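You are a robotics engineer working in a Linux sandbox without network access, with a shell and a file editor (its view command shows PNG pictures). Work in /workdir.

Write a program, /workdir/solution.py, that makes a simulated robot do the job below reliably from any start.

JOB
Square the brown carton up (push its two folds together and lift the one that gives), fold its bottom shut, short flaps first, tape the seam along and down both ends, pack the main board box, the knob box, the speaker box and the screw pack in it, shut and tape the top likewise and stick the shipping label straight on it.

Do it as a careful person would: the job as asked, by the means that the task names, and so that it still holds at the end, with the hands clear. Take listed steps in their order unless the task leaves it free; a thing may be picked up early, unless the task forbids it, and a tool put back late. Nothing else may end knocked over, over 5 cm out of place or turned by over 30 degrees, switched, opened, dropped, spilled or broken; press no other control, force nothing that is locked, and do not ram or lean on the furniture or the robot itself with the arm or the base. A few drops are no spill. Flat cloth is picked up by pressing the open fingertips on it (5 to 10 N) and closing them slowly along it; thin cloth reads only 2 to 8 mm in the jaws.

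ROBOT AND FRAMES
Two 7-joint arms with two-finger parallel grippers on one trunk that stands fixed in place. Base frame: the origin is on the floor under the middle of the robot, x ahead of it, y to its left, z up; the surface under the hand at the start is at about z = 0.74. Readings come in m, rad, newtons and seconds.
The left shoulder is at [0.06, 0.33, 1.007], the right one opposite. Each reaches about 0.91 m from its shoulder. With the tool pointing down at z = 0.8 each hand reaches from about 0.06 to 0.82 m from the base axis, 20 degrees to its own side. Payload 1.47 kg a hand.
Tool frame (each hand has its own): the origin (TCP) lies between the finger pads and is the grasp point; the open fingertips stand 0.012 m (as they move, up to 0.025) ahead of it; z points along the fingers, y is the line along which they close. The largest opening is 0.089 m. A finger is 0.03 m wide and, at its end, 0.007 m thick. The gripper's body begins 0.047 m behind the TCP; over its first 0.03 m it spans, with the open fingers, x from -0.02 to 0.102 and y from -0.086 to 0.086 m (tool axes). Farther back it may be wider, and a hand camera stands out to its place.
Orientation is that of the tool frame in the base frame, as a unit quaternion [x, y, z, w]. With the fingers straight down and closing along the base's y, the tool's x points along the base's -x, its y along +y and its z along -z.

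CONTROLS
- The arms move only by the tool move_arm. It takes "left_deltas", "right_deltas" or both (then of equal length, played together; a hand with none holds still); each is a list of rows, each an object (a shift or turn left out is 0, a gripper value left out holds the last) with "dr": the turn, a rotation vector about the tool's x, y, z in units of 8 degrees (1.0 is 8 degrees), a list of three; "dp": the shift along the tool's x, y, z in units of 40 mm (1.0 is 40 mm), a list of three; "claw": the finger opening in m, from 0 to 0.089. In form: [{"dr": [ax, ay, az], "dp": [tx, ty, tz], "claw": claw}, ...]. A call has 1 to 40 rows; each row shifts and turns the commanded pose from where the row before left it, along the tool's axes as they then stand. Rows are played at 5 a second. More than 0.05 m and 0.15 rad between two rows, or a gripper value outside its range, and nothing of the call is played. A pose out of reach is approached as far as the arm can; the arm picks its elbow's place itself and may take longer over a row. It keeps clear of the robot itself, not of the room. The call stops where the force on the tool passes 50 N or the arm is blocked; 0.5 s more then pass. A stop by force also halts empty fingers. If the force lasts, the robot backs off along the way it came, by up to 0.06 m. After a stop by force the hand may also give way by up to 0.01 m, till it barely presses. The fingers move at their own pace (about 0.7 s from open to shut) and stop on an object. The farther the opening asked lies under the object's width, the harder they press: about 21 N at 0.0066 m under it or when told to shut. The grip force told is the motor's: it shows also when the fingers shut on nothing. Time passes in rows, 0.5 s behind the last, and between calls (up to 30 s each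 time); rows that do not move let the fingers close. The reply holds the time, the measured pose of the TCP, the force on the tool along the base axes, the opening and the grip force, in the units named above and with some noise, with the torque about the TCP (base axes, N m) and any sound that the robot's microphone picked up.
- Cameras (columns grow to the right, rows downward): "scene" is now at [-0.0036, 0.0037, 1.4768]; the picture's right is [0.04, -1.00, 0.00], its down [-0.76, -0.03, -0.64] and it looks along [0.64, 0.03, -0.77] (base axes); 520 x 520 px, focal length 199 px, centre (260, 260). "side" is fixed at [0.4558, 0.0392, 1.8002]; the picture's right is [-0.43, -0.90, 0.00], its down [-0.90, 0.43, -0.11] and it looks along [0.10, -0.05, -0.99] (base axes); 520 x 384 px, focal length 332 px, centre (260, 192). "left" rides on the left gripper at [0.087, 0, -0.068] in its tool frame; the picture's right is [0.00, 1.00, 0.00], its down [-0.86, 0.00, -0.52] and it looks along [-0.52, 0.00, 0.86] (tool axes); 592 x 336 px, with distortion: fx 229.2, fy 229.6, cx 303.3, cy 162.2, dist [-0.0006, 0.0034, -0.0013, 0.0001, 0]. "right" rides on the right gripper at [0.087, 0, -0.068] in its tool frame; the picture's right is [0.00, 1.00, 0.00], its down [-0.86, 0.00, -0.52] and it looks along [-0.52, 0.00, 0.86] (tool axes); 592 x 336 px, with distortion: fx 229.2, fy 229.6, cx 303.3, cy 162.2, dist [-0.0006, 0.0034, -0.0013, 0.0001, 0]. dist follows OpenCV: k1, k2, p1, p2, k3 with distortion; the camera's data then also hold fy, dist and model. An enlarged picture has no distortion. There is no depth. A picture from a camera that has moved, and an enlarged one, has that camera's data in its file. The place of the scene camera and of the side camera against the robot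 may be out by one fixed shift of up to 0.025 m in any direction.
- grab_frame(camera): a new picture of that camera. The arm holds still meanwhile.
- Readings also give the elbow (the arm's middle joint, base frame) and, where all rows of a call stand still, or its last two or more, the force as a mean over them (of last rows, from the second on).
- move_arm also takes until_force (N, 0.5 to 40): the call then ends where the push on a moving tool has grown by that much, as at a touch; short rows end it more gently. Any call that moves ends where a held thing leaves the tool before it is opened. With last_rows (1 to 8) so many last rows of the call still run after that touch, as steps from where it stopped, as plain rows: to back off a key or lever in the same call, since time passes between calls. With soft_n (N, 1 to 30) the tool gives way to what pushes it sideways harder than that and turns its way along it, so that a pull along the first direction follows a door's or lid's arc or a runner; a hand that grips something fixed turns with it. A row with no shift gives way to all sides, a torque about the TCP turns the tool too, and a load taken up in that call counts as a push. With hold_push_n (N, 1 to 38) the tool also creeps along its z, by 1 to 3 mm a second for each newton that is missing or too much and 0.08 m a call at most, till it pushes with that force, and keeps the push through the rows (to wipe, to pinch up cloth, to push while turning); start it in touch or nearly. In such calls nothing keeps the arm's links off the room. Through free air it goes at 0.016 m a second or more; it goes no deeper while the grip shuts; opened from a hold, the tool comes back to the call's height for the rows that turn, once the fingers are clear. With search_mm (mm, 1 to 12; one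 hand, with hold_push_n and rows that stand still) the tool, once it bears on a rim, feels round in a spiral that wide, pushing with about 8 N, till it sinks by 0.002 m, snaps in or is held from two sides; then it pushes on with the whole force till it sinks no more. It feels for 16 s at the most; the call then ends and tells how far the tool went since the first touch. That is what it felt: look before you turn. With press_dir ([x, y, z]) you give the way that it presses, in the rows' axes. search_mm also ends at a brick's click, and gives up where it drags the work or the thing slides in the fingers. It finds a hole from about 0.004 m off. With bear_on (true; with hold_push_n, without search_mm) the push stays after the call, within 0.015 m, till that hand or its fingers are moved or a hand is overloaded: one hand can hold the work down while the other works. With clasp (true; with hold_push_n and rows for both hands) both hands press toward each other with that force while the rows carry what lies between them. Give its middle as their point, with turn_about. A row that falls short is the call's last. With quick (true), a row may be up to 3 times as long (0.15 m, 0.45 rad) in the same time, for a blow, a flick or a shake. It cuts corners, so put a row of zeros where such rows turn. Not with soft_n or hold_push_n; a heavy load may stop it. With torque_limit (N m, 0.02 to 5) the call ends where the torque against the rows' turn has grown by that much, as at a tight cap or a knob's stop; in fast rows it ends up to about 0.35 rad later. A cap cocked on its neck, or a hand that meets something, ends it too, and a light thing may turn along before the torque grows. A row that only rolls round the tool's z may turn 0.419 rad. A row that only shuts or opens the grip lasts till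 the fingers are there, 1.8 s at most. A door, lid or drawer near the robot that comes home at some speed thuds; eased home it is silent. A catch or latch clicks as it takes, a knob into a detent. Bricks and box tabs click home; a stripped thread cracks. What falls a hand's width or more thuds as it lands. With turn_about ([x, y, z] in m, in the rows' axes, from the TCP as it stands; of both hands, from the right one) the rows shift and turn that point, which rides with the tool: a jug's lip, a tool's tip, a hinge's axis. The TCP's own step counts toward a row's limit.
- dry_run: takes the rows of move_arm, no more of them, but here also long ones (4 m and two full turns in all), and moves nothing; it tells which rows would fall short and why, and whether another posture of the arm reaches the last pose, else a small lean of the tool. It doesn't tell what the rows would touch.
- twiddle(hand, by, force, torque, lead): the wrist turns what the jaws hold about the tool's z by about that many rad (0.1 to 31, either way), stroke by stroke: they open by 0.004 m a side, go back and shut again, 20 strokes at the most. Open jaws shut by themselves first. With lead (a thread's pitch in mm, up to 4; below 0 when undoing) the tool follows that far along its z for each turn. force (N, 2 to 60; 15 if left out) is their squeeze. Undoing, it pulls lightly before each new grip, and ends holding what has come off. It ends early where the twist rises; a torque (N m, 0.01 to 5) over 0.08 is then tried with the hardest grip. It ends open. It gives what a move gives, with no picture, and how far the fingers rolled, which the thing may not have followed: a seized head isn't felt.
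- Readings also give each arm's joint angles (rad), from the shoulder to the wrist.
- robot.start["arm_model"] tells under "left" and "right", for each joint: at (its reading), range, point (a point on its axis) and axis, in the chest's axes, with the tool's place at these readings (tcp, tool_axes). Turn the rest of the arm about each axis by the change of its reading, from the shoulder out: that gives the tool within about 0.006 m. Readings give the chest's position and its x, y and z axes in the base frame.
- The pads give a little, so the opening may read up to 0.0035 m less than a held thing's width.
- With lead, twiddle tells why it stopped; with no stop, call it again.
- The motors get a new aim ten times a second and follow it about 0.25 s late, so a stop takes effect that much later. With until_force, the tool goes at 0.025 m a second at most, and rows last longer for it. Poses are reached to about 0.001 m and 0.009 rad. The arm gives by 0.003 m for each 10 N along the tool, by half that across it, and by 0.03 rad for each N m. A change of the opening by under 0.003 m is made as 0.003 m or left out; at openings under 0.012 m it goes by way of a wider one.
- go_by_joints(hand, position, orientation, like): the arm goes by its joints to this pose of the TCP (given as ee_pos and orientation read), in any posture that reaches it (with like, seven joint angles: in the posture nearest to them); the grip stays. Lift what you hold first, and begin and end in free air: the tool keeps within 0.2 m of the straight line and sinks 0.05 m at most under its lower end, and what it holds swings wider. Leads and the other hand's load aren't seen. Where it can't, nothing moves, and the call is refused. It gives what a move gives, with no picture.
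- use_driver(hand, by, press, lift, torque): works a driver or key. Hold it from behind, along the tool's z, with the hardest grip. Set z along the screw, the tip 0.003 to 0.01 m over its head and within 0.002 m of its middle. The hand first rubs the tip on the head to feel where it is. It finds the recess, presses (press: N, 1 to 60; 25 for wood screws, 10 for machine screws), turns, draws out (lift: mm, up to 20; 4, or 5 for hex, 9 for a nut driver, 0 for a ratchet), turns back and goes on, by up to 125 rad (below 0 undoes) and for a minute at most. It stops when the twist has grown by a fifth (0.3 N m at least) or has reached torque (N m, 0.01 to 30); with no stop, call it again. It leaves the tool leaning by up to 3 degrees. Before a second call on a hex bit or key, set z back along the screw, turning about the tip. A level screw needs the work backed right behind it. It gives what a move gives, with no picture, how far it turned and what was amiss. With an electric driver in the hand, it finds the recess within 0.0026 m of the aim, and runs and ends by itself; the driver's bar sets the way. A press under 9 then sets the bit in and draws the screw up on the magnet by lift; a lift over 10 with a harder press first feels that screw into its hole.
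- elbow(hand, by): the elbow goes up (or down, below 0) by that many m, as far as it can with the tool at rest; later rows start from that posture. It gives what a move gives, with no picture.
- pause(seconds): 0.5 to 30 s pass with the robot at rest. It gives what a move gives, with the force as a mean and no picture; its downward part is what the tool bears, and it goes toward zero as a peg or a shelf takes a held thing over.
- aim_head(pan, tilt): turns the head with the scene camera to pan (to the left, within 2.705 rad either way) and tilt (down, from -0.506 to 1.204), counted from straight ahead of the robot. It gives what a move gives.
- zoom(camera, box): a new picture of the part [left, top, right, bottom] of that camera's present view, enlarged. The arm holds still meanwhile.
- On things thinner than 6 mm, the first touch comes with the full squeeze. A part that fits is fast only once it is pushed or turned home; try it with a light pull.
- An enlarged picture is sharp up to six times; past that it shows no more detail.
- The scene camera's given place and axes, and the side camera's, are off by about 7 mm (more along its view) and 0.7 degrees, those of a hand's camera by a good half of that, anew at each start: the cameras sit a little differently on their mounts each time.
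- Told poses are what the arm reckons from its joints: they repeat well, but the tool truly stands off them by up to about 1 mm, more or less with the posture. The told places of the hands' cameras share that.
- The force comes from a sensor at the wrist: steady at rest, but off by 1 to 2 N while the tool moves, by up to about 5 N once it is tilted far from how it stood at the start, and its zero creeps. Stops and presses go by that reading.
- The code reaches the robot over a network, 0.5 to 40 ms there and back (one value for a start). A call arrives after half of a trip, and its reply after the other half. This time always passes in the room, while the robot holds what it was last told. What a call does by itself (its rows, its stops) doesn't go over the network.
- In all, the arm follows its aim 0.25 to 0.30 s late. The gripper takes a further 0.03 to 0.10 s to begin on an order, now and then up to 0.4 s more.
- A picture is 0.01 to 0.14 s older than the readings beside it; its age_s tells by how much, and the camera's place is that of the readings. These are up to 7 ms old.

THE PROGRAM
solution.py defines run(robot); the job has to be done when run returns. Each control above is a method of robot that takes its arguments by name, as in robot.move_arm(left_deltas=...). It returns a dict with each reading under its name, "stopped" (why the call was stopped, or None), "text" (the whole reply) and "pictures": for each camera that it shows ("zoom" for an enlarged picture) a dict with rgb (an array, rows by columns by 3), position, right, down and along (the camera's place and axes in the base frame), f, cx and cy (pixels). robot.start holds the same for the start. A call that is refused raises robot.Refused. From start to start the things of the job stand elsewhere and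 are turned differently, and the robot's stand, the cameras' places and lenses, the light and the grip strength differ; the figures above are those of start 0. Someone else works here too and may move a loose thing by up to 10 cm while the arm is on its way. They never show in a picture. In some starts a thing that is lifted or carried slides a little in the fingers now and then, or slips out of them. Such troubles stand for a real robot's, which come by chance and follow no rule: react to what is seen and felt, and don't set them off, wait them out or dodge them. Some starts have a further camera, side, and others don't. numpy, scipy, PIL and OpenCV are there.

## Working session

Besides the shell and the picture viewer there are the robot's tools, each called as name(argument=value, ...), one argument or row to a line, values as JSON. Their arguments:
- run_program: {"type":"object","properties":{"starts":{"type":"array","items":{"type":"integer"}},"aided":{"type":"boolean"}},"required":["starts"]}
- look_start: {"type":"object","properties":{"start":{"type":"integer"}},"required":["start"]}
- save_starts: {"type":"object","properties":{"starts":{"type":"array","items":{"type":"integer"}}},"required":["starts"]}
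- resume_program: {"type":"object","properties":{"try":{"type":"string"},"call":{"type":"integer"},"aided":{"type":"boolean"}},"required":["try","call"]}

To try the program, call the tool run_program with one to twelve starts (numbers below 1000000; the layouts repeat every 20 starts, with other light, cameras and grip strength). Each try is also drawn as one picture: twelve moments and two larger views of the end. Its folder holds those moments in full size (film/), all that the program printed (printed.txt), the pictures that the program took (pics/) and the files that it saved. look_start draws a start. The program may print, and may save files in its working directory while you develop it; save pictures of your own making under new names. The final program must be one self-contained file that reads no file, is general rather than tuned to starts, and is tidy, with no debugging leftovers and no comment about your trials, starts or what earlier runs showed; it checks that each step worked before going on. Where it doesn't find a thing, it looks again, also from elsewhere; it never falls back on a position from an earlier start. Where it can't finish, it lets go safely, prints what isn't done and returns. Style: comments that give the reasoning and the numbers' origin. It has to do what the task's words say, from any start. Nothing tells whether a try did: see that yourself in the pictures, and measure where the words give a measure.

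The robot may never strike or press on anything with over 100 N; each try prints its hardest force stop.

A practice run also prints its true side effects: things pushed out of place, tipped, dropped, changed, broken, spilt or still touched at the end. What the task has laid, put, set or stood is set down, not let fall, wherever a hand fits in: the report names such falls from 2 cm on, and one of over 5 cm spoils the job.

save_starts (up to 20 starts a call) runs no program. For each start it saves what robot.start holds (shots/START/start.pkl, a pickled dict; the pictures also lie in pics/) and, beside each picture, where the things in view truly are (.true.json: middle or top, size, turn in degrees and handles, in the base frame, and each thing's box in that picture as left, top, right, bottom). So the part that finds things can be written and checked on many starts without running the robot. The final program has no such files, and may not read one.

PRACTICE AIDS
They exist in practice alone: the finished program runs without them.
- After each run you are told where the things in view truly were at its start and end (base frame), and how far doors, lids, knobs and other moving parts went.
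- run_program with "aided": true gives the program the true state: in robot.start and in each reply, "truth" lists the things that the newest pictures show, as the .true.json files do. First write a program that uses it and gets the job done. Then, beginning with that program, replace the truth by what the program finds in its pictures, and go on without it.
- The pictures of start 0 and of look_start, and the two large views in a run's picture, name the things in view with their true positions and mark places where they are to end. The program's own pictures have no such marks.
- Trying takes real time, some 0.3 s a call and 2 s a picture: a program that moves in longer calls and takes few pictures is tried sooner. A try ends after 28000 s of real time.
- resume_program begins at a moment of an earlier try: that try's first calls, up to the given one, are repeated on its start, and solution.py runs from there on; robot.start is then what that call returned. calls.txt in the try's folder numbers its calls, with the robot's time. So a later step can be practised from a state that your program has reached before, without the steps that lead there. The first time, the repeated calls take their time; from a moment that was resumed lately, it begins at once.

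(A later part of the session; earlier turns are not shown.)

```bash
cd /workdir/src; sed -n 1,420p p5.py
```

```text
# ---------------------------------------------------------------- hand poses at the carton

class Rim(NamedTuple):
    """A frame on the carton: m runs along the long walls, and h across them, to the right of m."""
    c: np.ndarray
    m: np.ndarray
    h: np.ndarray

    def at(self, m=0.0, h=0.0, z=0.0):
        return self.c + self.m * m + self.h * h + Z * z


def rim_of(spot, height):
    return Rim(vec(spot.x, spot.y, TABLE + height), heading(spot.yaw), heading(spot.yaw - 90))


def squeezing(rim, hand, angle, furthest=0):
    """Closed fingers on the flat carton's fold, when the end wall at the raised fold has come up by angle.

    The carton jams at its dead centre unless the fingers bear on the walls that do not turn: the left hand, which is the
    stop, on the lower one, and the right hand, leaning inward, on the upper one. Up to 32 degrees they squeeze with
    about 13 N. Then the right hand slips under its end wall and goes round that wall's hinge, and the left hand leans out
    of the way of the other end wall. Both draw the carton to the right, over the place that it has left."""
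    def by_angle(*values):
        return np.interp(angle, (32, 50, 88, 120), values)

    (c, s), slide = cs(angle), 0.073 * (1 - cs(max(angle, furthest))[0])
    if hand == 'left':
        m, z = by_angle(0.107, 0.116, 0.116, 0.116), by_angle(0.0028, 0.006, 0.0105, 0.014)
        lean = by_angle(12, 22, 38, 52)
    else:
        radius, lean = by_angle(0.171, 0.16, 0.16, 0.16), by_angle(-5, 35, 50, 50)
        m, z = -0.115 - radius * c, by_angle(-0.003, 0.002, 0.002, 0.002) + radius * s
    return placing((0, SIDE[hand] * 0.007, TIP), rim.at(m - slide, z=z), leaning(SIDE[hand] * rim.m, lean, rim.h))


def beside_fold(rim, hand):
    """Where a hand comes down before it squeezes, some 5 mm clear of the fold."""
    return squeezing(rim, hand, 2).shifted(rim.m * (0.016 if hand == 'left' else -0.019))


def folding(hinge, out, angle, lean, radius=0.068):
    """Closed fingers on the outside of a flap that is folded in by angle."""
    c, s = cs(angle)
    along, normal, R = Z * c - out * s, out * c + Z * s, leaning(out, lean, out)
    nearest = (box(0.015, 0.007, (0,)) @ R.T @ normal).min()
    return placing((0, 0, TIP), hinge + along * radius + normal * (0.002 - nearest), R)


def side_pinch(rim, angle):
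    """The long flap at +h, folded in by angle and held by its side edge, which leaves the space over the carton free."""
    c, s = cs(angle)
    along = Z * c - rim.h * s
    return Pose(rim.at(0.113, 0.091, -0.0015) + along * 0.068, frame(-rim.m * cs(65)[1] - along * cs(65)[0], -along))


def top_pinch(rim):
    """The upright long flap at -h, held from above."""
    return Pose(rim.at(h=-0.091, z=0.08), frame(-Z, -rim.m))


DROOP = 0.2    # a gun that has slid to its handle's end hangs so far down, so from there it is lowered by feel


def gun_grasp(shape):
    """The grasp for the gun as it lies, and its width there.
    Plate up, it is held behind the plate; on edge, by its roll."""
    if shape is GUN or shape is FLIPPED:
        return GUN_GRASP if shape is GUN else Pose(vec(-0.058, 0, 0.035), frame(-Z, X)), HANDLE
    nose, roll, _ = shape.rest.R[2]    # the hand comes from above, as far as the handle and the nose allow
    up = unit(vec(0.6 * min(nose, 0), np.sign(roll), 0))
    return shape.rest.then(Pose(ROLL + 0.032 * up, frame(-up, X))), 0.055


def handle_pinches(shape):
    """Ways to hold the handle that will do for dragging, the straightest first."""
    for roll, tilt in sorted(block((0, 20, -20, 35, -35), (0, 25, -25, 45), (0,))[:, :2].tolist(), key=np.linalg.norm):
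        for R in (rot(X, roll) @ leaning(-X, tilt, camera * X) for camera in (1, -1)):
            for x in (-0.065, -0.095, -0.125):
                pose = placing((0, 0, 0.01), shape.rest.carries((x, 0, 0.029)), R)
                yield pose.raised(max(0.003 - pose.carries(hand_outline(0.042))[:, 2].min(), 0))


def taping(rim, m, z, lean):
    """The gun with its roller's axis at m and z, and its handle leant from upright toward +m."""
    c, s = cs(lean)
    return placing(ROLLER, rim.at(m, z=z), np.column_stack([-Z * c - rim.m * s, Z * s - rim.m * c, -rim.h]))


def gun_run(rim, low, far):
    """The gun's way in outline: three poses to get to the far end, seven along the carton, and three to get back.
    It is stood up low over the free part of the table, and comes in from the side."""
    def aside(h, *where):
        return taping(rim, *where).shifted(-h * rim.h)

    start = aside(0.27, -0.1, TABLE + 0.045 - rim.c[2], 57)
    along = ((-0.13, low, far), (-0.117, 0.012, far), (-0.04, 0.012, 0), (0.139, 0.012, 48), (0.125, -0.02, 57),
             (0.125, -0.065, 57), (0.24, -0.06, 8))
    return [start, aside(0.2, -0.125, low, far), aside(0.14, -0.142, low, far), *[taping(rim, *w) for w in along],
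            taping(rim, 0.19, 0.04, 8), aside(0.2, 0, 0.04, 30), start]


def label_pinch(point, ahead, pitch, swivel):
    """Fingertips at point, one over and one under a label that runs on along ahead. The hand may swivel in its plane."""
    c, s = cs(pitch)
    return placing((0, 0, TIP), point, frame(ahead * c - Z * s, np.cross(ahead, Z)) @ rot(Y, swivel))


def peeling(spot, swivel):
    """Pinches 16 mm of the label's overhang, less if swivelled, and draws it off the feeder forward and up.
    The label is stiff. Fingers that came steeper or lower would bend it over the feeder's lip, and be pried open."""
    depth = 0.016 - 0.008 * abs(cs(swivel)[1])
    stages = (-0.02, 0.007, 15), (depth, 0.005, 15), (-0.06, 0.028, 15), (-0.08, 0.05, 20), (-0.06, 0.15, 25)
    way = [label_pinch(spot.pose.carries((x - 0.057, 0, z + 0.075)), heading(spot.yaw), pitch, swivel)
           for x, z, pitch in stages]
    return [way[0].backed(0.03).raised(0.08), *way]


BESIDE = 0.036         # the leaflet shows the label on top, to one side of the seam
PAPER_THIN = 0.0003    # what jaws that hold the label read; empty ones read 0


def laying(rim, swivel):
    """The label droops, so it is lowered on an arc about the place for its far edge. Then the fingers draw out."""
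    edge, free = rim.at(-0.057, BESIDE, 0.0035), 0.097    # the label's length beyond the pinch
    arc = [label_pinch(edge + rot(rim.h, angle) @ rim.m * free, -rim.m, pitch, swivel)
           for angle, pitch in ((36, 20), (28, 20), (20, 26), (13, 33), (8, 40))]
    return [arc[0].raised(0.04), *arc,
            arc[-1].shifted(rim.m * 0.036 + Z * 0.01), arc[-1].shifted(rim.m * 0.05 + rim.h * 0.15 + Z * 0.1)]


def rubbing(rim, m, h=BESIDE, z=0.028):
    return placing((0, 0, TIP), rim.at(m, h, z), leaning(unit(-rim.h - rim.m), 25, -rim.h))


def grasps(shape, tilts):
    """Ways to hold an item across its width, as the tool's poses in its frame. The fingers end 4 mm over the table."""
    alongs = (0, -0.012, 0.012) if shape.size[0] > 0.06 else (0,)
    for tilt in tilts:
        for turn in np.arange(0, 360, max(shape.period, 30)):
            for along in alongs:
                point = heading(turn) * along + Z * (0.015 + 0.012 * abs(cs(tilt)[1]))
                yield placing((0, 0, 0.012), point, leaning(heading(turn), tilt, heading(turn)))


HANDY = Spot(0.5, 0.2, 0)    # here the left hand takes things most easily
SPARE = 0.012    # the jaws open so much wider than a thing; the hands' cameras place it to 3 mm

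# The hand fits only into the middle of the carton, its camera along the seam. So each item goes in there, at this
# m and h, and the long ones are then pushed aside to the last h. That puts all four side by side on the floor.
SLOTS = {'main board box': (-0.051, -0.008, -0.058), 'knob box': (0.051, -0.008, -0.063),
         'speaker box': (-0.036, 0.011, None), 'screw pack': (0.036, 0.011, None)}
INSIDE, OVER = vec(LONG, WIDE) - 0.004, 0.197    # lifted by OVER from the floor, an item passes over the flaps


# ---------------------------------------------------------------- the job

class Job:
    """Every step looks first and checks last, and can be begun again after let_go."""

    def __init__(self, robot):
        self.bot = Bot(robot)
        self.scene = Scene(self.bot)
        self.height = UPENDED    # of the rim that is uppermost
        self.across = self.along = None       # the carton's two work spots
        self.gun_home = self.gun_rest = None  # where the gun was found, and where it waits meanwhile
        self.rolled, self.packed, self.labelled = set(), set(), False
        self.bumps = Counter()    # how often the fingers have met something beside a thing
        self.swivel = 0    # of the hand that holds the label

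    def steps(self):
        closing = [('fold the short flaps of the %s in', self.fold_short_flaps),
                   ('fold one long flap of the %s in', self.fold_far_flap),
                   ('turn the seam of the %s toward the robot', lambda: self.swing(self.along)),
                   ('fold the other long flap of the %s in', self.fold_last_flap),
                   ('tape the %s', self.tape)]
        return [('find the things', self.look_round),
                ('make room', self.make_room),
                ('square the carton up', self.square_up),
                ('stand it on its head', self.tip_up),
                *[(what % 'bottom', step) for what, step in closing],
                ('put the tape gun down', lambda: self.put_gun(self.gun_rest)),
                ('turn the carton over', self.turn_over),
                *[('pack the ' + name, lambda name=name: self.pack(name)) for name in SLOTS],
                *[(what % 'top', step) for what, step in closing],
                ('put the tape gun back', lambda: self.put_gun(self.gun_home)),
                ('peel the label off', self.peel_label),
                ('lay the label on', self.lay_label),
                ('rub the label down', self.rub_label)]

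    def look_round(self):
        """The work spots lie where both arms work well, far enough from the table's edge to carry the carton, and
        far enough from the label feeder for the left hand to come down between them. For taping, the seam is turned
        so that the right shoulder comes between the gun's handle and the right wrist."""
        self.scene.survey()
        self.gun_home = self.gun_rest = self.scene.spots['gun']
        edge = next(x for x in np.arange(0.1, 0.6, 0.005) if self.scene.margin((x, -0.15)) > 0)
        feeder = self.scene.spots['label'].pose.carries(LABEL.corners)
        x = max(0.5, edge + 0.11)
        self.across = Spot(max(0.47, edge + 0.075), -0.135, 90)
        y = max(min([-0.165, *feeder[feeder[:, 0] < x + 0.12, 1] - 0.275]), -0.2)
        self.along = Spot(x, y, np.interp(y, (-0.2, -0.165), (181, 184)))

    # ------------------------------------------------------------ taking and setting down

    def room(self, name, at, width):
        """How near the hand comes to other things when it goes down on this one. Each bump there counts 5 mm less."""
        nearest = gap(hand_outline(width + SPARE), [at.backed(0.13), at], self.bot.obstacles(name))
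        return nearest - 0.005 * self.bumps[name]

    def roomy_grasps(self, name, tilts):
        """The grasps of an item that leave the fingers 3 mm or more, the tight ones last; each with the hand's pose."""
        shape, pose = self.scene.shapes[name], self.scene.spots[name].pose
        rooms = [(self.room(name, pose.then(grasp), shape.size[1]), grasp) for grasp in grasps(shape, tilts)]
        rooms.sort(key=lambda pair: -min(pair[0], 0.007))
        return [(grasp, pose.then(grasp)) for room, grasp in rooms if room > 0.003]

    def slides(self, name, distances, turns, margin):
        """The spots on the table that a thing can be slid to without meeting another."""
        corners, spot, others = self.scene.shapes[name].corners, self.scene.spots[name], self.bot.obstacles(name)
        least = min(gap(corners, [spot.pose], others) - 0.002, 0.01)
        ends = [Spot(*(spot.pose.p + heading(way) * far)[:2], spot.yaw + turn)
                for far, turn, way in product(distances, turns, range(0, 360, 30))]
        return [end for end in ends
                if self.scene.margin(end) > margin and gap(corners, [spot.pose, end.pose], others) > least]

    def shove(self, name, top, ends, force):
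        """Presses closed fingers on a point on a thing's top, and slides it to the first end that a hand can follow."""
        bot, pose, others = self.bot, self.scene.spots[name].pose, self.bot.obstacles(name)
        for end, lean, camera, hand in product(ends[:8], (0, 20, 40), range(0, 360, 90), HANDS):
            by = end.pose.p - pose.p
            at = placing((0, 0, TIP), pose.carries(top), rot(np.cross(Z, by), lean) @ frame(-Z, heading(camera)))
            way = [at.backed(0.1), at, at.shifted(by), at.shifted(by).raised(0.1)]
            if gap(hand_outline(0), way, others) > 0.005 and bot.is_easy(hand, way):
                print('shove', name, hand, np.round(by, 3), lean, camera)  #DEV
                bot.reach(hand, *way)
                bot.move(**{hand: at.backed(0.02)}, step=0.02, claw=0, rest=3)
                if bot.touch(hand, at.raised(-0.012), 3):
                    bot.press(hand, force, by)
                bot.leave(**{hand: Z * 0.1})
                bot.park(hand)
                return end
        raise Stuck('the %s cannot be got at' % name)

    def take(self, hand, name, grasp, width, way=()):
        """Grips a thing on the table and lifts it, after a last look with the hand's camera."""
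        bot, scene = self.bot, self.scene
        shape, spot = scene.shapes[name], scene.spots[name]
        bot.reach(hand, spot.pose.then(grasp).backed(0.13), spot.pose.then(grasp), *way)
        bot.grip(hand, 0.089)
        bot.move(**{hand: spot.pose.then(grasp).backed(0.05)}, step=0.025)
        expect(scene.look(name, shape, spot, 0.025, hand, 10), 'the %s is not where it was' % name)
        if shape.period < 30:
            scene.note(name, shape, scene.spots[name]._replace(yaw=spot.yaw))
        expect(scene.spots[name].matches(spot, 0.02, 10), 'the %s has been moved' % name)
        self.lift(hand, name, grasp, width, width + SPARE)

    def lift(self, hand, name, grasp, width, opening):
        bot, scene = self.bot, self.scene
        at = scene.spots[name].pose.then(grasp)
        bot.sync(hand)
        bot.move(**{hand: at.backed(0.045)}, claw=opening, rest=3)
        bot.touch(hand, at, 6)
        if np.linalg.norm(bot.pose(hand).p - at.p) > 0.004:
            self.bumps[name] += 1
            raise Stuck('the fingers met something at the ' + name)
        expect(abs(bot.grip(hand, 0) - width) < 0.005, 'the fingers missed the ' + name)
        bot.held[hand] = Hold(name, grasp, width, scene.shapes[name].corners)
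        del bot.solids[name]
        ups = [at] + [at.shifted(0.02 * heading(a)) for a in range(0, 360, 45)]    # it may lie under the label's overhang
        up = max(ups, key=lambda up: min(gap(bot.outline(hand), [up.raised(0.04)], bot.solids['label']), 0.008))
        bot.move(**{hand: [at.raised(0.01), up.raised(0.035), up.raised(0.1)]}, step=0.015)

    def set_down(self, hand, spot, floor=0.0, over=0.1, slowly=0.025, stack=0.03):
        """Lowers what the hand holds till it stands, no higher than stack over the floor, lets go and backs off."""
        bot, scene = self.bot, self.scene
        name, grasp, width, *_ = bot.held[hand]
        at = spot.pose.raised(floor).then(grasp)
        bot.reach(hand, at.raised(over), at)
        bot.move(**{hand: at.raised(slowly)}, step=0.02, rest=1)
        bot.touch(hand, at.raised(-0.012), 8)    # enough to right a thing that has turned in the jaws
        high = bot.pose(hand).p[2] - at.p[2]
        if name == 'gun' and high > 0.03:    # a hanging nose jams on the table unless the hand draws back
            at = at.shifted(-heading(spot.yaw) * high / 2)
            if not bot.touch(hand, at.raised(high / 2), 12):
                bot.touch(hand, at.raised(-0.012), 8)
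        if bot.pose(hand).p[2] - at.p[2] > stack:
            bot.move(**{hand: at.raised(over)}, step=0.02)
            raise Stuck('the %s came down on something' % name)
        del bot.held[hand]
        scene.note(name, scene.shapes[name], spot)
        bot.grip(hand, width + 0.01)
        bot.sync(hand)
        bot.leave(**{hand: Z * 0.032 if floor else -0.1 * at.R[:, 2]})

    def gun_lies(self, spot):
        self.scene.locate('gun')
        return self.scene.shapes['gun'] is GUN and self.scene.spots['gun'].matches(spot, 0.025, 15)

    def put_gun(self, spot):
        if 'gun' in self.scene.fallen:    # it may have knocked the carton along
            self.scene.locate('carton', turn=45)
        if 'right' in self.bot.held or not self.gun_lies(spot):
            self.move_gun(spot)

    def move_gun(self, goal):
        """Lays the gun down at goal, plate down, however it lies now."""
        bot, scene = self.bot, self.scene
        for _ in range(5):
            if 'right' in bot.held:
                break
            shape, spot = scene.shapes['gun'], scene.spots['gun']
            grasp, width = gun_grasp(shape)
            if self.gun_lack(spot) > 0.012:
                self.drag_gun()
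            elif width > HANDLE:
                self.lay_gun_flat(goal)
            else:
                self.take('right', 'gun', grasp, width, [goal.pose.then(grasp).raised(0.1)])
        expect('right' in bot.held, 'the gun cannot be taken')
        self.set_down('right', goal, over=DROOP, slowly=DROOP)
        if scene.shapes['gun'] is FLIPPED:
            self.turn_gun_over()
            self.set_down('right', goal, over=DROOP, slowly=DROOP)
        bot.park('right')
        expect(self.gun_lies(goal), 'the gun does not lie where it should')

    def gun_lack(self, spot):
        """How much room and reach the right hand would lack to take the gun from this spot with ease."""
        grasp, width = gun_grasp(self.scene.shapes['gun'])
        at = spot.pose.then(grasp)
        too_far = self.bot.arms['right'].pull(at.backed(0.4).p, 0.685)    # 0.4 m behind the fingers is the wrist
        return max(0.012 - self.room('gun', at, width), 0) + np.linalg.norm(too_far)

    def refind_gun(self, spot):
        self.scene.note('gun', self.scene.shapes['gun'], spot)
        self.scene.fallen.add('gun')
        self.bot.park('right')
        self.scene.locate('gun')

    def lay_gun_flat(self, near):
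        """Lifts a gun that stands on edge, and lets it go well past its balance, so that it sinks onto its plate."""
        bot, scene = self.bot, self.scene
        rest, (grasp, width) = scene.shapes['gun'].rest, gun_grasp(scene.shapes['gun'])
        R = rot(X, math.copysign(42, rest.R[2, 1]))
        tilted = Pose(-Z * (GUN.corners @ R.T)[:, 2].min(), R)
        start, laid, others = scene.spots['gun'], tilted.then(rest.inverse()).then(grasp), bot.obstacles('gun')
        outline = np.vstack([hand_outline(width + 0.01), laid.inverse().then(tilted).carries(GUN.corners)])
        for spot in (Spot(near.x - dx, near.y - dy, start.yaw + turn) for turn in (0, 45, -45, 90, -90, 135, -135)
                     for dx in (0, 0.06) for dy in (0, 0.06)):
            at, to = start.pose.then(grasp), spot.pose.then(laid)
            way = [at.backed(0.13), at, at.raised(0.1), to.raised(0.1), to, to.backed(0.1)]
            if (min(map(scene.margin, spot.pose.carries(GUN.corners))) > -0.03
                    and gap(GUN.corners, [spot.pose], others) > 0.03
                    and gap(outline, way[2:5], others) > min(gap(outline, way[2:3], others) - 0.003, 0.02)
                    and bot.is_easy('right', way)):
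                break
        else:
            raise Stuck('there is no room to lay the gun down')
        bot.reach('right', *way)
        self.lift('right', 'gun', grasp, width, 0.089)
        bot.held['right'], scene.shapes['gun'] = Hold('gun', laid, width, tilted.carries(GUN.corners)), GUN
        scene.fallen.add('gun')
        self.set_down('right', spot)
        self.refind_gun(spot)

    def drag_gun(self):
        """Slides the gun to a better place: by its handle, pinched from wherever the hand fits, or else by its roll."""
        bot, scene = self.bot, self.scene
        shape, spot, others = scene.shapes['gun'], scene.spots['gun'], bot.obstacles('gun')
        hand, ends = hand_outline(0.042), self.slides('gun', (0.04, 0.08, 0.12, 0.18), (0, 30, -30), 0.08)
        body = bot.solids['gun'][1:]    # all but the handle
        pinches = [pinch for pinch in handle_pinches(shape) if gap(hand, [spot.pose.then(pinch)], body) > 0]
        for end in sorted(ends, key=self.gun_lack)[:10]:
            for at, to in ((spot.pose.then(pinch), end.pose.then(pinch)) for pinch in pinches):
                way = [at.backed(0.1), at, to, to.backed(0.1)]
                if gap(hand, way, others) > 0.005 and bot.is_easy('right', way):
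                    print('drag', np.round(spot, 3), np.round(end, 3), self.gun_lack(end), spot.pose.inverse().then(at))  #DEV
                    bot.reach('right', *way)
                    bot.move(right=at.backed(0.05), claw=0.042, rest=3)
                    bot.touch('right', at, 6)
                    bot.grip('right', 0)
                    bot.move(right=to, step=0.01, turn=0.06)
                    bot.grip('right', 0.042)
                    bot.sync('right')
                    bot.move(right=way[-1], step=0.02)
                    return self.refind_gun(end)
        top = np.append(shape.rest.carries(ROLL)[:2], shape.bulk[0][:, 2].max())
        self.refind_gun(self.shove('gun', top, sorted(self.slides('gun', (0.06, 0.12), (0,), 0.08), key=self.gun_lack), 10))

    def turn_gun_over(self):
        """The right hand holds the gun up, nose down. The left one takes the handle's end and rolls it half a turn,
        and the right one takes it back. This is done to the left of the carton, where the left arm reaches so high."""
        bot, scene = self.bot, self.scene
        grasp, left = gun_grasp(FLIPPED)[0], heading(75)
        hanging = [placing((-0.04, 0, 0.029), vec(self.across.x, 0.17, 1.11), frame(rot(Z, -turn) @ left, -Z))
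                   for turn in (0, 90, 180)]
        ends = [gun.then(Pose(vec(-0.135, 0, 0.029), frame(X, Z))) for gun in hanging]
        before, after = hanging[0].then(FLIP.inverse()).then(grasp), hanging[-1].then(GUN_GRASP)
        beside = after.shifted(Z * 0.17 - Y * 0.5)
        way = [Pose(vec(0.45, -0.52, 1.05), frame(-Z, heading(-30))),
               beside.shifted(-0.1 * Y).then(Pose(0 * X, rot(Y, -45))), beside, after.raised(0.17)]
        self.take('right', 'gun', grasp, HANDLE, way + [before])
        bot.move(right=way + [before])
        bot.reach('left', ends[0].shifted(left * 0.08), *ends)
        bot.grip('left', 0.06)
        bot.move(left=ends[0], step=0.01, rest=2)
        expect(abs(bot.grip('left', 0) - HANDLE) < 0.005, 'the left hand missed the gun')
        hold = bot.held.pop('right')
        bot.held['left'] = hold._replace(grasp=FLIP.then(hanging[0].inverse()).then(ends[0]))
        bot.grip('right', 0.06)
        bot.move(right=after.backed(0.09), step=0.02)
        bot.move(left=ends[1:])
        bot.move(right=after, step=0.01, rest=2)
        expect(abs(bot.grip('right', 0) - HANDLE) < 0.005, 'the right hand missed the gun')
        del bot.held['left']
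        bot.held['right'], scene.shapes['gun'] = Hold('gun', GUN_GRASP, HANDLE, GUN.corners), GUN
        bot.grip('left', 0.06)
        bot.leave(left=left * 0.1)
```

```bash
cd /workdir/src; cat mock.py; cat drops.py; cat x2.py; cat p6.py
```

```text
# dry run of the job with a kinematic robot and a scene that always confirms the program's expectation
import sys, pickle, time, traceback, builtins
for f in 'p1 p2 p3 p4 p5 p6'.split(): exec(compile(open(f + '.py').read().replace('for _ in range(5):\n            try', 'for _ in range(2):\n            try'), f + '.py', 'exec'))
np.set_printoptions(precision=3, suppress=True, linewidth=200)
L = pickle.load(open('layouts.pkl', 'rb'))
EDGE = [.43, .43, .38, .26, .42, .32, .38, .43, .32, .32, .32, .33, .32, .2, .43, .22, .31, .37, .37, .32]
VERBOSE = '-v' in sys.argv
def out(*a): builtins.print(*a, flush=True)
def print(*a, **k):
    if a and str(a[0]).startswith(('Trouble', 'The ', 'Not done')): out('  ', *a)
def where():
    fr = [f for f in traceback.extract_stack() if f.filename == 'p5.py']
    return '/'.join('%s:%d' % (f.name, f.lineno) for f in fr if f.name != '<lambda>')
def expect(c, trouble):
    if not c and not any(w in trouble for w in ('felt', 'do not meet', 'does not meet', 'not where they', 'not cut', 'did not get down', 'missed', 'does not bear', 'straight on', 'not meet the')):
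        raise Stuck(trouble + ' @' + where())
class Fake:
    class Refused(Exception): pass
    def __init__(s, n):
        s.start = pickle.load(open('../shots/%d/start.pkl' % n, 'rb')); b = Bot(s); s.arms = b.arms
        s.q = {h: b.joints(h) for h in HANDS}; s.cmd = {h: s.fk(h) for h in HANDS}; s.w = {h: 0.089 for h in HANDS}; s.t = 0; s.calls = 0
        for h in HANDS:
            s.start[h + '_ee_pos'] = s.cmd[h].p; s.start[h + '_orientation'] = Rotation.from_matrix(s.cmd[h].R).as_quat()
        s.notes = {}; s.job = None; s.jumps = s.spins = 0
    def fk(s, h):
        p, R, _, _ = s.arms[h].forward(s.q[h]); return Pose(p[0], R[0])
    def reply(s, text=''):
        s.calls += 1
        r = {'stopped': None, 'text': text, 'clock': s.t}
        for h in HANDS:
            p = s.fk(h)
            r.update({h + '_ee_pos': p.p, h + '_orientation': Rotation.from_matrix(p.R).as_quat(), h + '_contact_force': [0, 0, 0],
                      h + '_gripper_width': s.w[h], h + '_joint angles': s.q[h][0]})
        return r
    def note(s, kind, v):
        k = (kind, where().split(':')[0] if not VERBOSE else where())
        if k not in s.notes or v < s.notes[k][0]: s.notes[k] = (v, where())
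    def watch(s):
        links = {h: s.arms[h].links(s.q[h])[0] for h in HANDS}
        g = np.linalg.norm(links['left'][:, None] - links['right'], axis=2).min()
        if g < 0.135: s.note('arm-arm', g)
        b = s.job.bot
        if 'right' in b.held and s.arms['right'].shoulder_room(s.q['right'])[0] < 0.12: s.note('shoulder q1=x', s.arms['right'].shoulder_room(s.q['right'])[0])
        for h in HANDS:
            a = s.arms[h]; m = np.minimum(s.q[h] - a.low, a.high - s.q[h]).min()
            if m < 0.08: s.note('limit ' + h, m)
            pts = s.fk(h).carries(hand_outline(s.w[h]))
            for name, sol in b.solids.items():
                if name == 'carton': continue
                d = min(x.distance(pts).min() for x in sol)
                if d < 0.004 and not any(w in where() for w in ('take', 'set_down', 'shove')) and not (name == 'label' and 'peel' in where()): s.note('hand %s %s' % (h, name), d)
                if h in b.held and b.held[h].name != name:
                    d = min(x.distance(s.fk(h).then(b.held[h].grasp.inverse()).carries(b.held[h].corners)).min() for x in sol)
                    if d < 0.004: s.note('load %s %s' % (h, name), d)
            for name, sol in b.solids.items():
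                d = clearance(links[h][:-2], sol).min()
                if d < 0.06 and not (name == "carton" and d > 0.025): s.note('links %s %s' % (h, name), d)
            if pts[:, 2].min() < TABLE - 0.001 and 'set_down' not in where() and 'square' not in where(): s.note('table ' + h, pts[:, 2].min() - TABLE)
        d = np.linalg.norm(s.fk('left').carries(b.outline('left'))[:, None] - s.fk('right').carries(b.outline('right')), axis=2).min()
        if d < 0.02: s.note('hand-hand', d)
    def move_arm(s, until_force=None, hold_push_n=None, bear_on=None, press_dir=None, **D):
        D = {k[:-7]: v for k, v in D.items()}
        assert len({len(v) for v in D.values()}) == 1 and 1 <= len(next(iter(D.values()))) <= 40
        for i in range(len(next(iter(D.values())))):
            for h, rows in D.items():
                r = rows[i]; dp = np.array(r['dp']) * 0.04; dr = np.array(r['dr']) * math.radians(8)
                assert np.linalg.norm(dp) <= 0.05 and np.linalg.norm(dr) <= 0.15, (dp, dr)
                s.cmd[h] = s.cmd[h].then(Pose(dp, Rotation.from_rotvec(dr).as_matrix()))
                if 'claw' in r:
                    assert 0 <= r['claw'] <= 0.089
                    s.w[h] = r['claw']
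                    fr = sys._getframe()
                    while fr and fr.f_code.co_name != 'take': fr = fr.f_back
                    if fr and r['claw'] == 0: s.w[h] = fr.f_locals['width']
                    elif r['claw'] == 0 and 'turn_gun_over' in where(): s.w[h] = HANDLE
                    elif r['claw'] == 0 and 'peel_label' in where(): s.w[h] = PAPER_THIN
                for _ in range(4):
                    s.q[h], e, _ = s.arms[h].step(s.q[h], s.cmd[h]); s.q[h] = np.clip(s.q[h], s.arms[h].low, s.arms[h].high)
                if e[0] > 0.004:
                    s.cmd[h] = s.fk(h); return s.reply(h + ' hand out of reach @' + where())
            s.t += 0.2; s.watch()
        s.t += 0.5
        return s.reply('heard: snap')
    def go_by_joints(s, hand, position, orientation, like):
        q0 = s.q[hand]; s.jumps += 1
        if np.linalg.norm(s.fk(hand).p - position) < 0.02: s.spins += 1
        if VERBOSE or hand in s.job.bot.held and s.job.bot.held[hand].name == 'gun': out('    joints', hand, np.round(q0[0], 1), np.round(like, 1), where())
        for t in np.linspace(0, 1, 12): s.q[hand] = q0 + (np.array([like]) - q0) * t; s.watch()
        s.cmd[hand] = Pose(vec(*position), Rotation.from_quat(orientation).as_matrix())
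        for _ in range(3): s.q[hand], e, _ = s.arms[hand].step(s.q[hand], s.cmd[hand])
        s.t += 4; return s.reply()
    def pause(s, seconds): s.t += seconds; return s.reply()
    def aim_head(s, **k): return s.reply()
def generate(seed):
    rng = np.random.default_rng(seed); U = rng.uniform
    def dense(c):
        lo, hi = c.min(0), c.max(0); return block(np.linspace(lo[0], hi[0], 12), np.linspace(lo[1], hi[1], 12), (0.005,))
    while True:
        dx, dy = U(-0.17, 0.06), U(0, 0.15); e = .37 + dx; l = {}; solids = LEAFLET.solids(Spot(e + 0.465, -0.25, 0)); ok = True
        for k, sh, (x, y, a), (jx, jy, ja), g in (('carton', FLAT, (.54, -.2, 95), (.05, .04, 14), .01), ('gun', GUN, (.61, -.65, 10), (.05, .05, 22), .03), ('shipping label', LABEL, (.69, .04, 0), (.05, .05, 31), .03),
                *[(k, ITEMS[k], p, (.09, .08, 180), .018) for k, p in zip(ITEMS, ((.5, .02, 0), (.48, .13, 0), (.58, .12, 0), (.57, .13, 0)))]):
            for i in range(40):
                s = Spot(x + dx + U(-jx, jx), y + dy + U(-jy, jy), a + U(-ja, ja))
                if k in ITEMS and (i > 8 or U() < 0.04): s = Spot(U(e, .82), U(-.15, .38), s.yaw)
                pts = s.pose.carries(dense(sh.corners))
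                if pts[:, 0].min() > e + (0.0 if k == 'carton' else 0.015) - 0.03 * (k == 'carton') and (k == 'gun' or math.hypot(s.x, s.y) < .81) and min(q.distance(pts).min() for q in solids) > g: break
            else: ok = False; break
            l[k] = tuple(s); solids += sh.solids(s)
        if ok: return l, e
def survey(self):
    n = self.bot.robot.n; l = L[n]; e = EDGE[n]
    if '-g' in sys.argv: l, e = generate(self.bot.robot.seed); out('   e=%.2f' % e, ' '.join('%s(%.2f %.2f %.0f)' % (k[:2], *v) for k, v in l.items()))
    self.bot.park(*HANDS)
    self.table = np.float32([[e, -0.75], [e + 0.7, -0.75], [e + 0.7, 0.45], [e, 0.45]]).reshape(-1, 1, 2)
    self.note('carton', FLAT, Spot(*l['carton'])); self.note('gun', GUN, Spot(*l['gun'])); self.note('label', LABEL, Spot(*l['shipping label']))
    self.note('leaflet', LEAFLET, Spot(e + 0.465, -0.25, 0))
    for k in ITEMS: self.note(k, ITEMS[k], Spot(*l[k]))
    if '-r' in sys.argv:
        rng = np.random.default_rng(self.bot.robot.seed)
        for k in list(rng.permutation(list(ITEMS)))[:1]:
            k = str(k)
            for _ in range(200):
                s = Spot(*(vec(*l[k][:2]) + heading(rng.uniform(0, 360))[:2] * rng.uniform(0.05, 0.1)), l[k][2] + rng.uniform(-40, 40))
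                dense = np.vstack([ITEMS[k].corners * (a, b, 1) for a in (0, .5, 1) for b in (0, 1)])
                if self.margin(s) > 0.05 and math.hypot(s.x, s.y) < .83 and gap(dense, [s.pose], self.bot.obstacles(k)) > 0.012: self.note(k, ITEMS[k], s); break
    spot = self.spots['carton']
    for hand in HANDS:
        for lean, x, back, height in ((31, -1, 0.1, 0.24), (0, 1, 0.08, 0.27)):
            pose = spot.pose.then(Pose(vec(-0.09 + SIDE[hand] * 0.05, back, height), leaning(Y, lean, x * Y))); self.bot.reach(hand, pose.shifted(self.bot.arms[hand].pull(pose.p, 0.64)))
        self.bot.park(hand)
def look(self, name, shape, around, radius, camera='scene', turn=180):
    return self.note(name, shape, around).pose
Scene.look = look
Scene.survey = survey; Scene.look = look; Scene.stands = lambda s, n, *a: True; Scene.view = lambda *a: None; Scene.follow_gun = lambda *a: None
Job.taped = lambda *a: True; moved_by = lambda p: 0; Scene.view_of = lambda *a: type('V', (), {'fit': lambda s, sh, p: (p, 1)})()
def contains(self, name): self.scene.overlook('left', self.scene.spots['carton'], 0.38); return True
Job.contains = contains
_n = [0]
def squeeze(self, across):
    if sys._getframe(1).f_code.co_name != 'push_folds': return 0
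    return 14 if 'zero' in sys._getframe(1).f_locals else 0
Job.squeeze = squeeze
_init = Job.__init__
def init(self, robot): _init(self, robot); robot.job = self
Job.__init__ = init
_plan = Bot.plan
_reach = Bot.reach
def reach(self, hand, *path):
    try: _reach(self, hand, *path)
    except Stuck as e: raise Stuck(str(e) + ' @' + where())
    other = HANDS[hand == 'left']
    st = self.strain(hand, self.joints(hand), subdivided(list(path)))[0]
    if self.right_of_way and hand in self.held: out('    tape from', np.round(self.joints(hand)[0], 2), 'strain %.2f' % st)
    if st > 2.5: self.robot.note('strain ' + hand, -st)
Bot.reach = reach
_aside = Job.shift
def aside(self, name, least=0.003):
    a = self.scene.spots[name]; r = _aside(self, name); out('   aside', name, least, r, np.round(a, 2), '->', np.round(self.scene.spots[name], 2)); return r
Job.shift = aside
_draw, _press = Job.draw_out, Bot.press
def press(self, hand, force, slide=0 * X):
    _press(self, hand, force, slide)
    if slide.any():
        job = self.robot.job; name = sys._getframe(1).f_locals['name']; s = job.scene.spots[name]
        job.scene.note(name, job.scene.shapes[name], Spot(s.x + slide[0], s.y + slide[1], s.yaw)); out('   drawn', name, hand, slide, sys._getframe(1).f_locals['lean'])
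Bot.press = press
_touch = Bot.touch
def touch(self, hand, goal, force):
    r = _touch(self, hand, goal, force)
    return r or sys._getframe(1).f_code.co_name == 'shove'
Bot.touch = touch
if '-f' in sys.argv:
    def steps(self):
        def flip():
            self.scene.note('carton', standing(UPENDED), self.along); self.gun_home = self.scene.spots['gun']
            for k in ITEMS:
                if self.hinders(ITEMS[k], self.scene.spots[k]): self.bot.solids.pop(k, None)
            g = self.gun_home
            self.scene.note('gun', FLIPPED, Spot(g.x - 0.03, g.y - 0.03, g.yaw + 30)); self.put_gun(g)
        return [('look', self.look_round), ('flip', flip)]
    Job.steps = steps
if '-d' in sys.argv:
    def steps(self):
        def falls():
            rng = np.random.default_rng(self.bot.robot.seed); g = self.gun_home
            for k in ITEMS:
                if self.hinders(ITEMS[k], self.scene.spots[k]): self.bot.solids.pop(k, None)
            for i in range(6):
                self.height = (UPENDED, UPRIGHT)[i % 2]; self.scene.note('carton', standing(self.height), self.along)
                while True:
                    k = rng.integers(5); shape = FALLEN['gun'][k]
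                    spot = Spot(self.along.x + rng.uniform(-0.05, 0.25), self.along.y + rng.uniform(-0.22, 0.0), rng.choice([0, 180, rng.uniform(0, 360)], p=[.5, .2, .3]) + rng.normal(0, 10))
                    pts = np.vstack([shape.corners] + [np.linspace(shape.parts[0][0], shape.parts[0][-1], 8)])
                    d = gap(pts, [spot.pose], self.bot.obstacles('gun'))
                    if -0.002 < d < 0.03 and self.scene.margin(spot) > 0.06: break
                self.scene.note('gun', shape, spot); t0 = time.time()
                out('  fall', k, np.round(np.subtract(spot, (*self.along[:2], 0)), 3), 'gap %.3f' % d, 'height', self.height)
                for _ in range(3):
                    try: self.move_gun(g); out('     ok %.0f' % (time.time() - t0)); break
                    except Stuck as e:
                        out('     FAILED', e); self.let_go()
                        if 'got at' in str(e) or 'no room' in str(e): break
        return [('look', self.look_round), ('falls', falls)]
    Job.steps = steps
if '-p' in sys.argv:
    def steps(self):
        def prep():
            self.height = UPRIGHT; self.scene.note('carton', standing(UPRIGHT), self.across)
        return [('look', self.look_round), ('room', self.make_room), ('prep', prep)] + [('pack ' + k, lambda k=k: self.pack(k)) for k in SLOTS]
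    Job.steps = steps
if '-t' in sys.argv:
    def steps(self):
        def prep(height):
            self.height = height; self.scene.note('carton', standing(height), self.along)
            for k in ITEMS: self.bot.solids.pop(k, None)
        return [('look', self.look_round)] + [s for h in (UPENDED, UPRIGHT) for s in (('prep', lambda h=h: prep(h)), ('tape', self.tape), ('put', lambda: self.put_gun(self.gun_home)))]
    Job.steps = steps
if '-l' in sys.argv:
    def steps(self):
        def prep():
            self.height = UPRIGHT; self.scene.note('carton', standing(UPRIGHT, True), self.along)
            for k in ITEMS: self.bot.solids.pop(k, None)
        return [('look', self.look_round), ('prep', prep), ('peel', self.peel_label), ('lay', self.lay_label), ('rub', self.rub_label)]
    Job.steps = steps
for n in [int(a) for a in sys.argv[1:] if a[0] != '-']:
    t0 = time.time(); r = Fake(n % 20); r.n = n % 20; r.seed = n; out('== layout', n)
    try: run(r)
    except Exception: out(traceback.format_exc()[-900:])
    for (k, _), (v, w) in r.notes.items(): out('   %s %.3f %s' % (k, v, w))
    out('   sim %.0f s, %d calls, %d jumps, %d spins, cpu %.0f' % (r.t, r.calls, r.jumps, r.spins, time.time() - t0))
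# dev: drop the gun at chosen moments of the carry and recover it
def gun_truth(job):
    t = _Log.truth.get('blue tape gun'); return t and (t['centre'], t['yaw'], t.get('tilt'))
def attempt(job, step):
    for _ in range(3):
        try:
            step(); return True
        except (Stuck, job.bot.robot.Refused) as trouble:
            print('TROUBLE call', _Log.n, trouble, '/'.join(f.name for f in traceback.extract_tb(sys.exc_info()[2])), gun_truth(job))
            job.let_go()
def drop(job, k, share):
    bot, scene = job.bot, job.scene
    rim = job.see_carton(); scene.locate('gun')
    def tool(m, z, lean): return taping(rim, m, z, lean).then(GUN_GRASP)
    job.take('right', 'gun', GUN_GRASP, HANDLE)
    low, far = -0.062, 9
    way = [bot.pose('right'), tool(-0.1, 0.045 - job.height, 57).shifted(-0.27 * rim.h), tool(-0.125, low, far).shifted(-0.2 * rim.h), tool(-0.142, low, far).shifted(-0.14 * rim.h), tool(-0.142, low, far)]
    end = line(way[k], way[k + 1], 10)[int(share * 10) - 1]
    bot.move(right=way[1:k + 1] + [end])
    bot.held.pop('right'); bot.lost['gun'] = bot.pose('right').then(GUN_GRASP.inverse())
    bot.grip('right', 0.06); bot.call('pause', seconds=1); bot.sync('right'); bot.leave(right=-0.05 * bot.pose('right').R[:, 2])
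    job.let_go()
def drops(job, cases):
    for k, share in cases:
        save_job(job, 'job%02d.pkl' % (50 + cases.index((k, share)))); print('#%d drop' % (50 + cases.index((k, share))), k, share, 'call', _Log.n)
        if not attempt(job, lambda: drop(job, k, share)): return
        save_job(job, 'job%02d.pkl' % (70 + cases.index((k, share)))); print('#%d fell' % (70 + cases.index((k, share))), 'call', _Log.n, gun_truth(job))
        if not attempt(job, lambda: job.put_gun(job.gun_home)): return
        print('RECOVERED', gun_truth(job))
def slid(job, turn, sunk):
    bot, scene = job.bot, job.scene
    scene.locate('gun')
    g = placing((0, 0, 0.024), vec(-0.04, 0, 0.014 + sunk), rot(Y, turn) @ GUN_GRASP.R)
    job.take('right', 'gun', g, HANDLE)
    bot.held['right'] = bot.held['right']._replace(grasp=GUN_GRASP)
    print('slid?', scene.gun_has_slid(), moved_by(g.inverse().then(bot.held['right'].grasp)))
    job.put_gun(job.gun_home)
def peel(job, pitch, depth, dz, rise=0.3, step=0.006, opening=0.025):
    bot, scene = job.bot, job.scene
    scene.locate('label', turn=30); scene.overlook('left', scene.spots['label'])
    scene.look('label', LABEL, scene.spots['label'], 0.03, 'left', 10)
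    label = scene.spots['label'].pose
    edge, ahead = label.carries((-0.057, 0, 0.075)), label.R[:, 0]
    P = lambda x, z: label_pinch(edge + ahead * x + Z * z, ahead, pitch)
    before, pinch = P(-0.02, 0.012 * pitch / 25), P(depth, dz)
    print('strain', bot.plan('left', [before.backed(0.03).raised(0.08), before, pinch, P(-0.1, 0.02), P(-0.1, 0.15)])[1][:3])
    bot.reach('left', before.backed(0.03).raised(0.08), before, pinch, P(-0.1, 0.02), P(-0.1, 0.15))
    bot.move(left=before, step=0.02, claw=opening, rest=2)
    scene.view('left', edge + box(0.04, 0.06, 0.03))
    bot.move(left=pinch, step=0.006, rest=3); f0 = bot.force('left')
    scene.view('left', edge + box(0.04, 0.06, 0.03))
    bot.grip('left', 0)
    def show(tag):
        scene.view('left', bot.pose('left').p + ahead * 0.04 + box(0.05, 0.06, 0.04)); t = _Log.truth.get('shipping label')
        c = t and label.inverse().carries(t['centre']) * 1000
        print(tag, _Log.n, 'w', bot.opening('left'), 'F', (label.R.T @ (bot.force('left') - f0)).round(1), 'tip', (label.inverse().carries(bot.pose('left').carries((0, 0, TIP))) * 1000).round(1), t and (c.round(1), t['tilt']))
    show('shut')
    for d in (0.004, 0.008, 0.014, 0.022, 0.035, 0.06, 0.112):
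        bot.move(left=P(depth - d, dz + min(d * rise, 0.023)), step=step, rest=2); show('%.3f' % d)
def droop(job, u):
    bot, scene = job.bot, job.scene
    scene.locate('gun')
    g = Pose(vec(u, 0, 0.038), GUN_GRASP.R)
    job.take('right', 'gun', g, HANDLE)
    bot.move(right=bot.aim['right'].raised(0.12), rest=5)
    bot.held['right'] = bot.held['right']._replace(grasp=GUN_GRASP)
    print('DROOP', u, 'slid?', scene.gun_has_slid(), gun_truth(job))
    job.let_go()
    print('LET GO', _Log.n, list(bot.held), gun_truth(job))
    attempt(job, lambda: job.put_gun(job.gun_home))
    print('BACK', _Log.n, gun_truth(job))
def retape(job):
    bot, scene = job.bot, job.scene
    move, follow, take, n = Bot.move, Scene.follow_gun, Job.take, {'bear': 0, 'look': 0}
    def failing(self, *a, **k):
        if 'right' in k and 'right' in self.held and isinstance(k['right'], Pose) and k.get('step') == 0.005 and k['right'].p[0] < 0.57:
            raise Stuck('forced abort')
        return move(self, *a, **k)
    Bot.move = failing
    try: job.tape()
    except Stuck as e:
        print('TROUBLE call', _Log.n, e); Bot.move = move; job.let_go()
    print('AFTER ABORT', _Log.n, state(_Log.truth), gun_truth(job))
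    def deep(self, hand, name, grasp, *a):
        take(self, hand, name, grasp.shifted(-0.009 * X), *a); bot.held[hand] = bot.held[hand]._replace(grasp=grasp)
    def late(self, most):
        n['look'] += 1
        if n['look'] > 1: follow(self, most)
    Job.take, Scene.follow_gun = deep, late
    attempt(job, job.tape)
    Job.take, Scene.follow_gun = take, follow

# ---- dev tail: state is pickled before every step; RESUME = (run dir, step number)
import types, sys, io
_m = types.ModuleType('sol'); _m.__dict__.update(globals()); sys.modules['sol'] = _m
for _c in (Pose, Spot, Solid, Shape, Rim, Arm, Bot, View, Scene, Job, Edges, Hold): _c.__module__ = 'sol'
def _known(robot): return dict(E1=FALLEN['gun'][2], E2=FALLEN['gun'][3], E3=FALLEN['gun'][4], robot=robot, FLAT=FLAT, TUBE=TUBE, GUN=GUN, FLIPPED=FLIPPED, LABEL=LABEL, LEAFLET=LEAFLET, **ITEMS)
def save_job(job, f):
    known = {id(v): k for k, v in _known(job.bot.robot).items()}
    for v in job.scene.whole.values(): v.colours = None
    job.bot.last = {k: v for k, v in job.bot.last.items() if k != 'pictures'}
    p = pickle.Pickler(open(f, 'wb')); p.persistent_id = lambda o: known.get(id(o)); p.dump((job, _Log.n, _Log.truth))
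def load_job(robot, f):
    u = pickle.Unpickler(open(f, 'rb')); u.persistent_load = lambda k: _known(robot)[k]
    old, _Log.n, _Log.truth = u.load(); [old.__dict__.setdefault(k, v) for k, v in dict(labelled=False, rolled=set(), bumps=Counter(), swivel=0).items()]
    return old
def run(robot):
    _Log.keep = KEEP; first = 0
    if RESUME:
        first = RESUME[1] if RESUME[1] < 50 else 99; job = load_job(robot, '/workdir/runs/%s/job%02d.pkl' % RESUME)
        try: exec(PATCH, dict(globals(), job=job, robot=robot))
        except Exception: print(traceback.format_exc())
    else:
        job = Job(robot)
    steps = job.steps(); done = 98
    try:
        for done, (what, step) in list(enumerate(steps))[first:LAST]:
            save_job(job, 'job%02d.pkl' % done)
            print('#%d %s: call %d t=%.0f cpu=%.0f' % (done, what, _Log.n, job.bot.last['clock'], time.process_time()))
            for _ in range(TRIES):
                try:
                    step(); break
                except Exception as trouble:
                    if not isinstance(trouble, (Stuck, robot.Refused)): print(traceback.format_exc())
                    fr = [f for f in traceback.extract_tb(sys.exc_info()[2])]
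                    print('TROUBLE call', _Log.n, trouble, '/'.join(f.name for f in fr))
                    if TRIES > 1: job.let_go(keep=('label',))
            else:
                print('GAVE UP'); break
        else:
            save_job(job, 'job%02d.pkl' % (done + 1))
    except Exception:
        print(traceback.format_exc())
    print('END call %d t=%.0f cpu=%.0f' % (_Log.n, job.bot.last['clock'], time.process_time()), state(_Log.truth))


def run(robot):
    """A step that goes wrong, in whatever way, is begun again with the hands clear."""
    job = Job(robot)
    steps = job.steps()
    for done, (what, step) in enumerate(steps):
        for _ in range(5):
            try:
                step()
                break
            except Exception as trouble:
                print('Trouble trying to %s: %s' % (what, trouble))
                job.let_go(keep=('label',))
        else:
            job.let_go()
            print('Not done: ' + '; '.join(what for what, _ in steps[done:]))
            return
    print('The carton is packed, taped and labelled.')
```

```bash
cd /workdir/runs; ls | tail -30; cat 071_start111/printed.txt | cut -c1-250; ls 071_start111; tail -25 071_start111/calls.txt | cut -c1-200
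```

```text
068_start72
068_start73
068_start74
068_start75
068_start78
069_start62
070_start81
070_start82
070_start83
070_start85
070_start89
070_start90
070_start91
070_start92
070_start93
070_start95
070_start96
070_start99
071_start100
071_start103
071_start105
071_start107
071_start108
071_start109
071_start110
071_start111
071_start112
071_start113
071_start114
071_start115
Trouble trying to tape the top: the gun slipped out of the fingers
Trouble trying to tape the top: the gun cannot be got at
Trouble trying to tape the top: the gun cannot be got at
Trouble trying to tape the top: the gun cannot be got at
Trouble trying to tape the top: the gun cannot be got at
Not done: tape the top; put the tape gun back; peel the label off; lay the label on; rub the label down
calls.txt
film
film.png
pics
printed.txt
solution.py
503 1051.8 s zoom
504 1054.8 s move_arm
505 1055.9 s move_arm
506 1056.9 s pause
507 1056.9 s zoom
508 1060.2 s move_arm
509 1063.3 s move_arm
510 1064.1 s move_arm
511 1064.8 s move_arm
512 1065.5 s move_arm
513 1065.6 s zoom
514 1066.6 s zoom
515 1069.6 s move_arm
516 1070.7 s move_arm
517 1071.7 s pause
518 1071.7 s zoom
519 1075.0 s move_arm
520 1078.5 s move_arm
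521 1079.2 s move_arm
522 1080.0 s move_arm
523 1080.7 s move_arm
524 1081.5 s move_arm
525 1082.2 s move_arm
526 1082.9 s move_arm
527 1083.7 s move_arm
```

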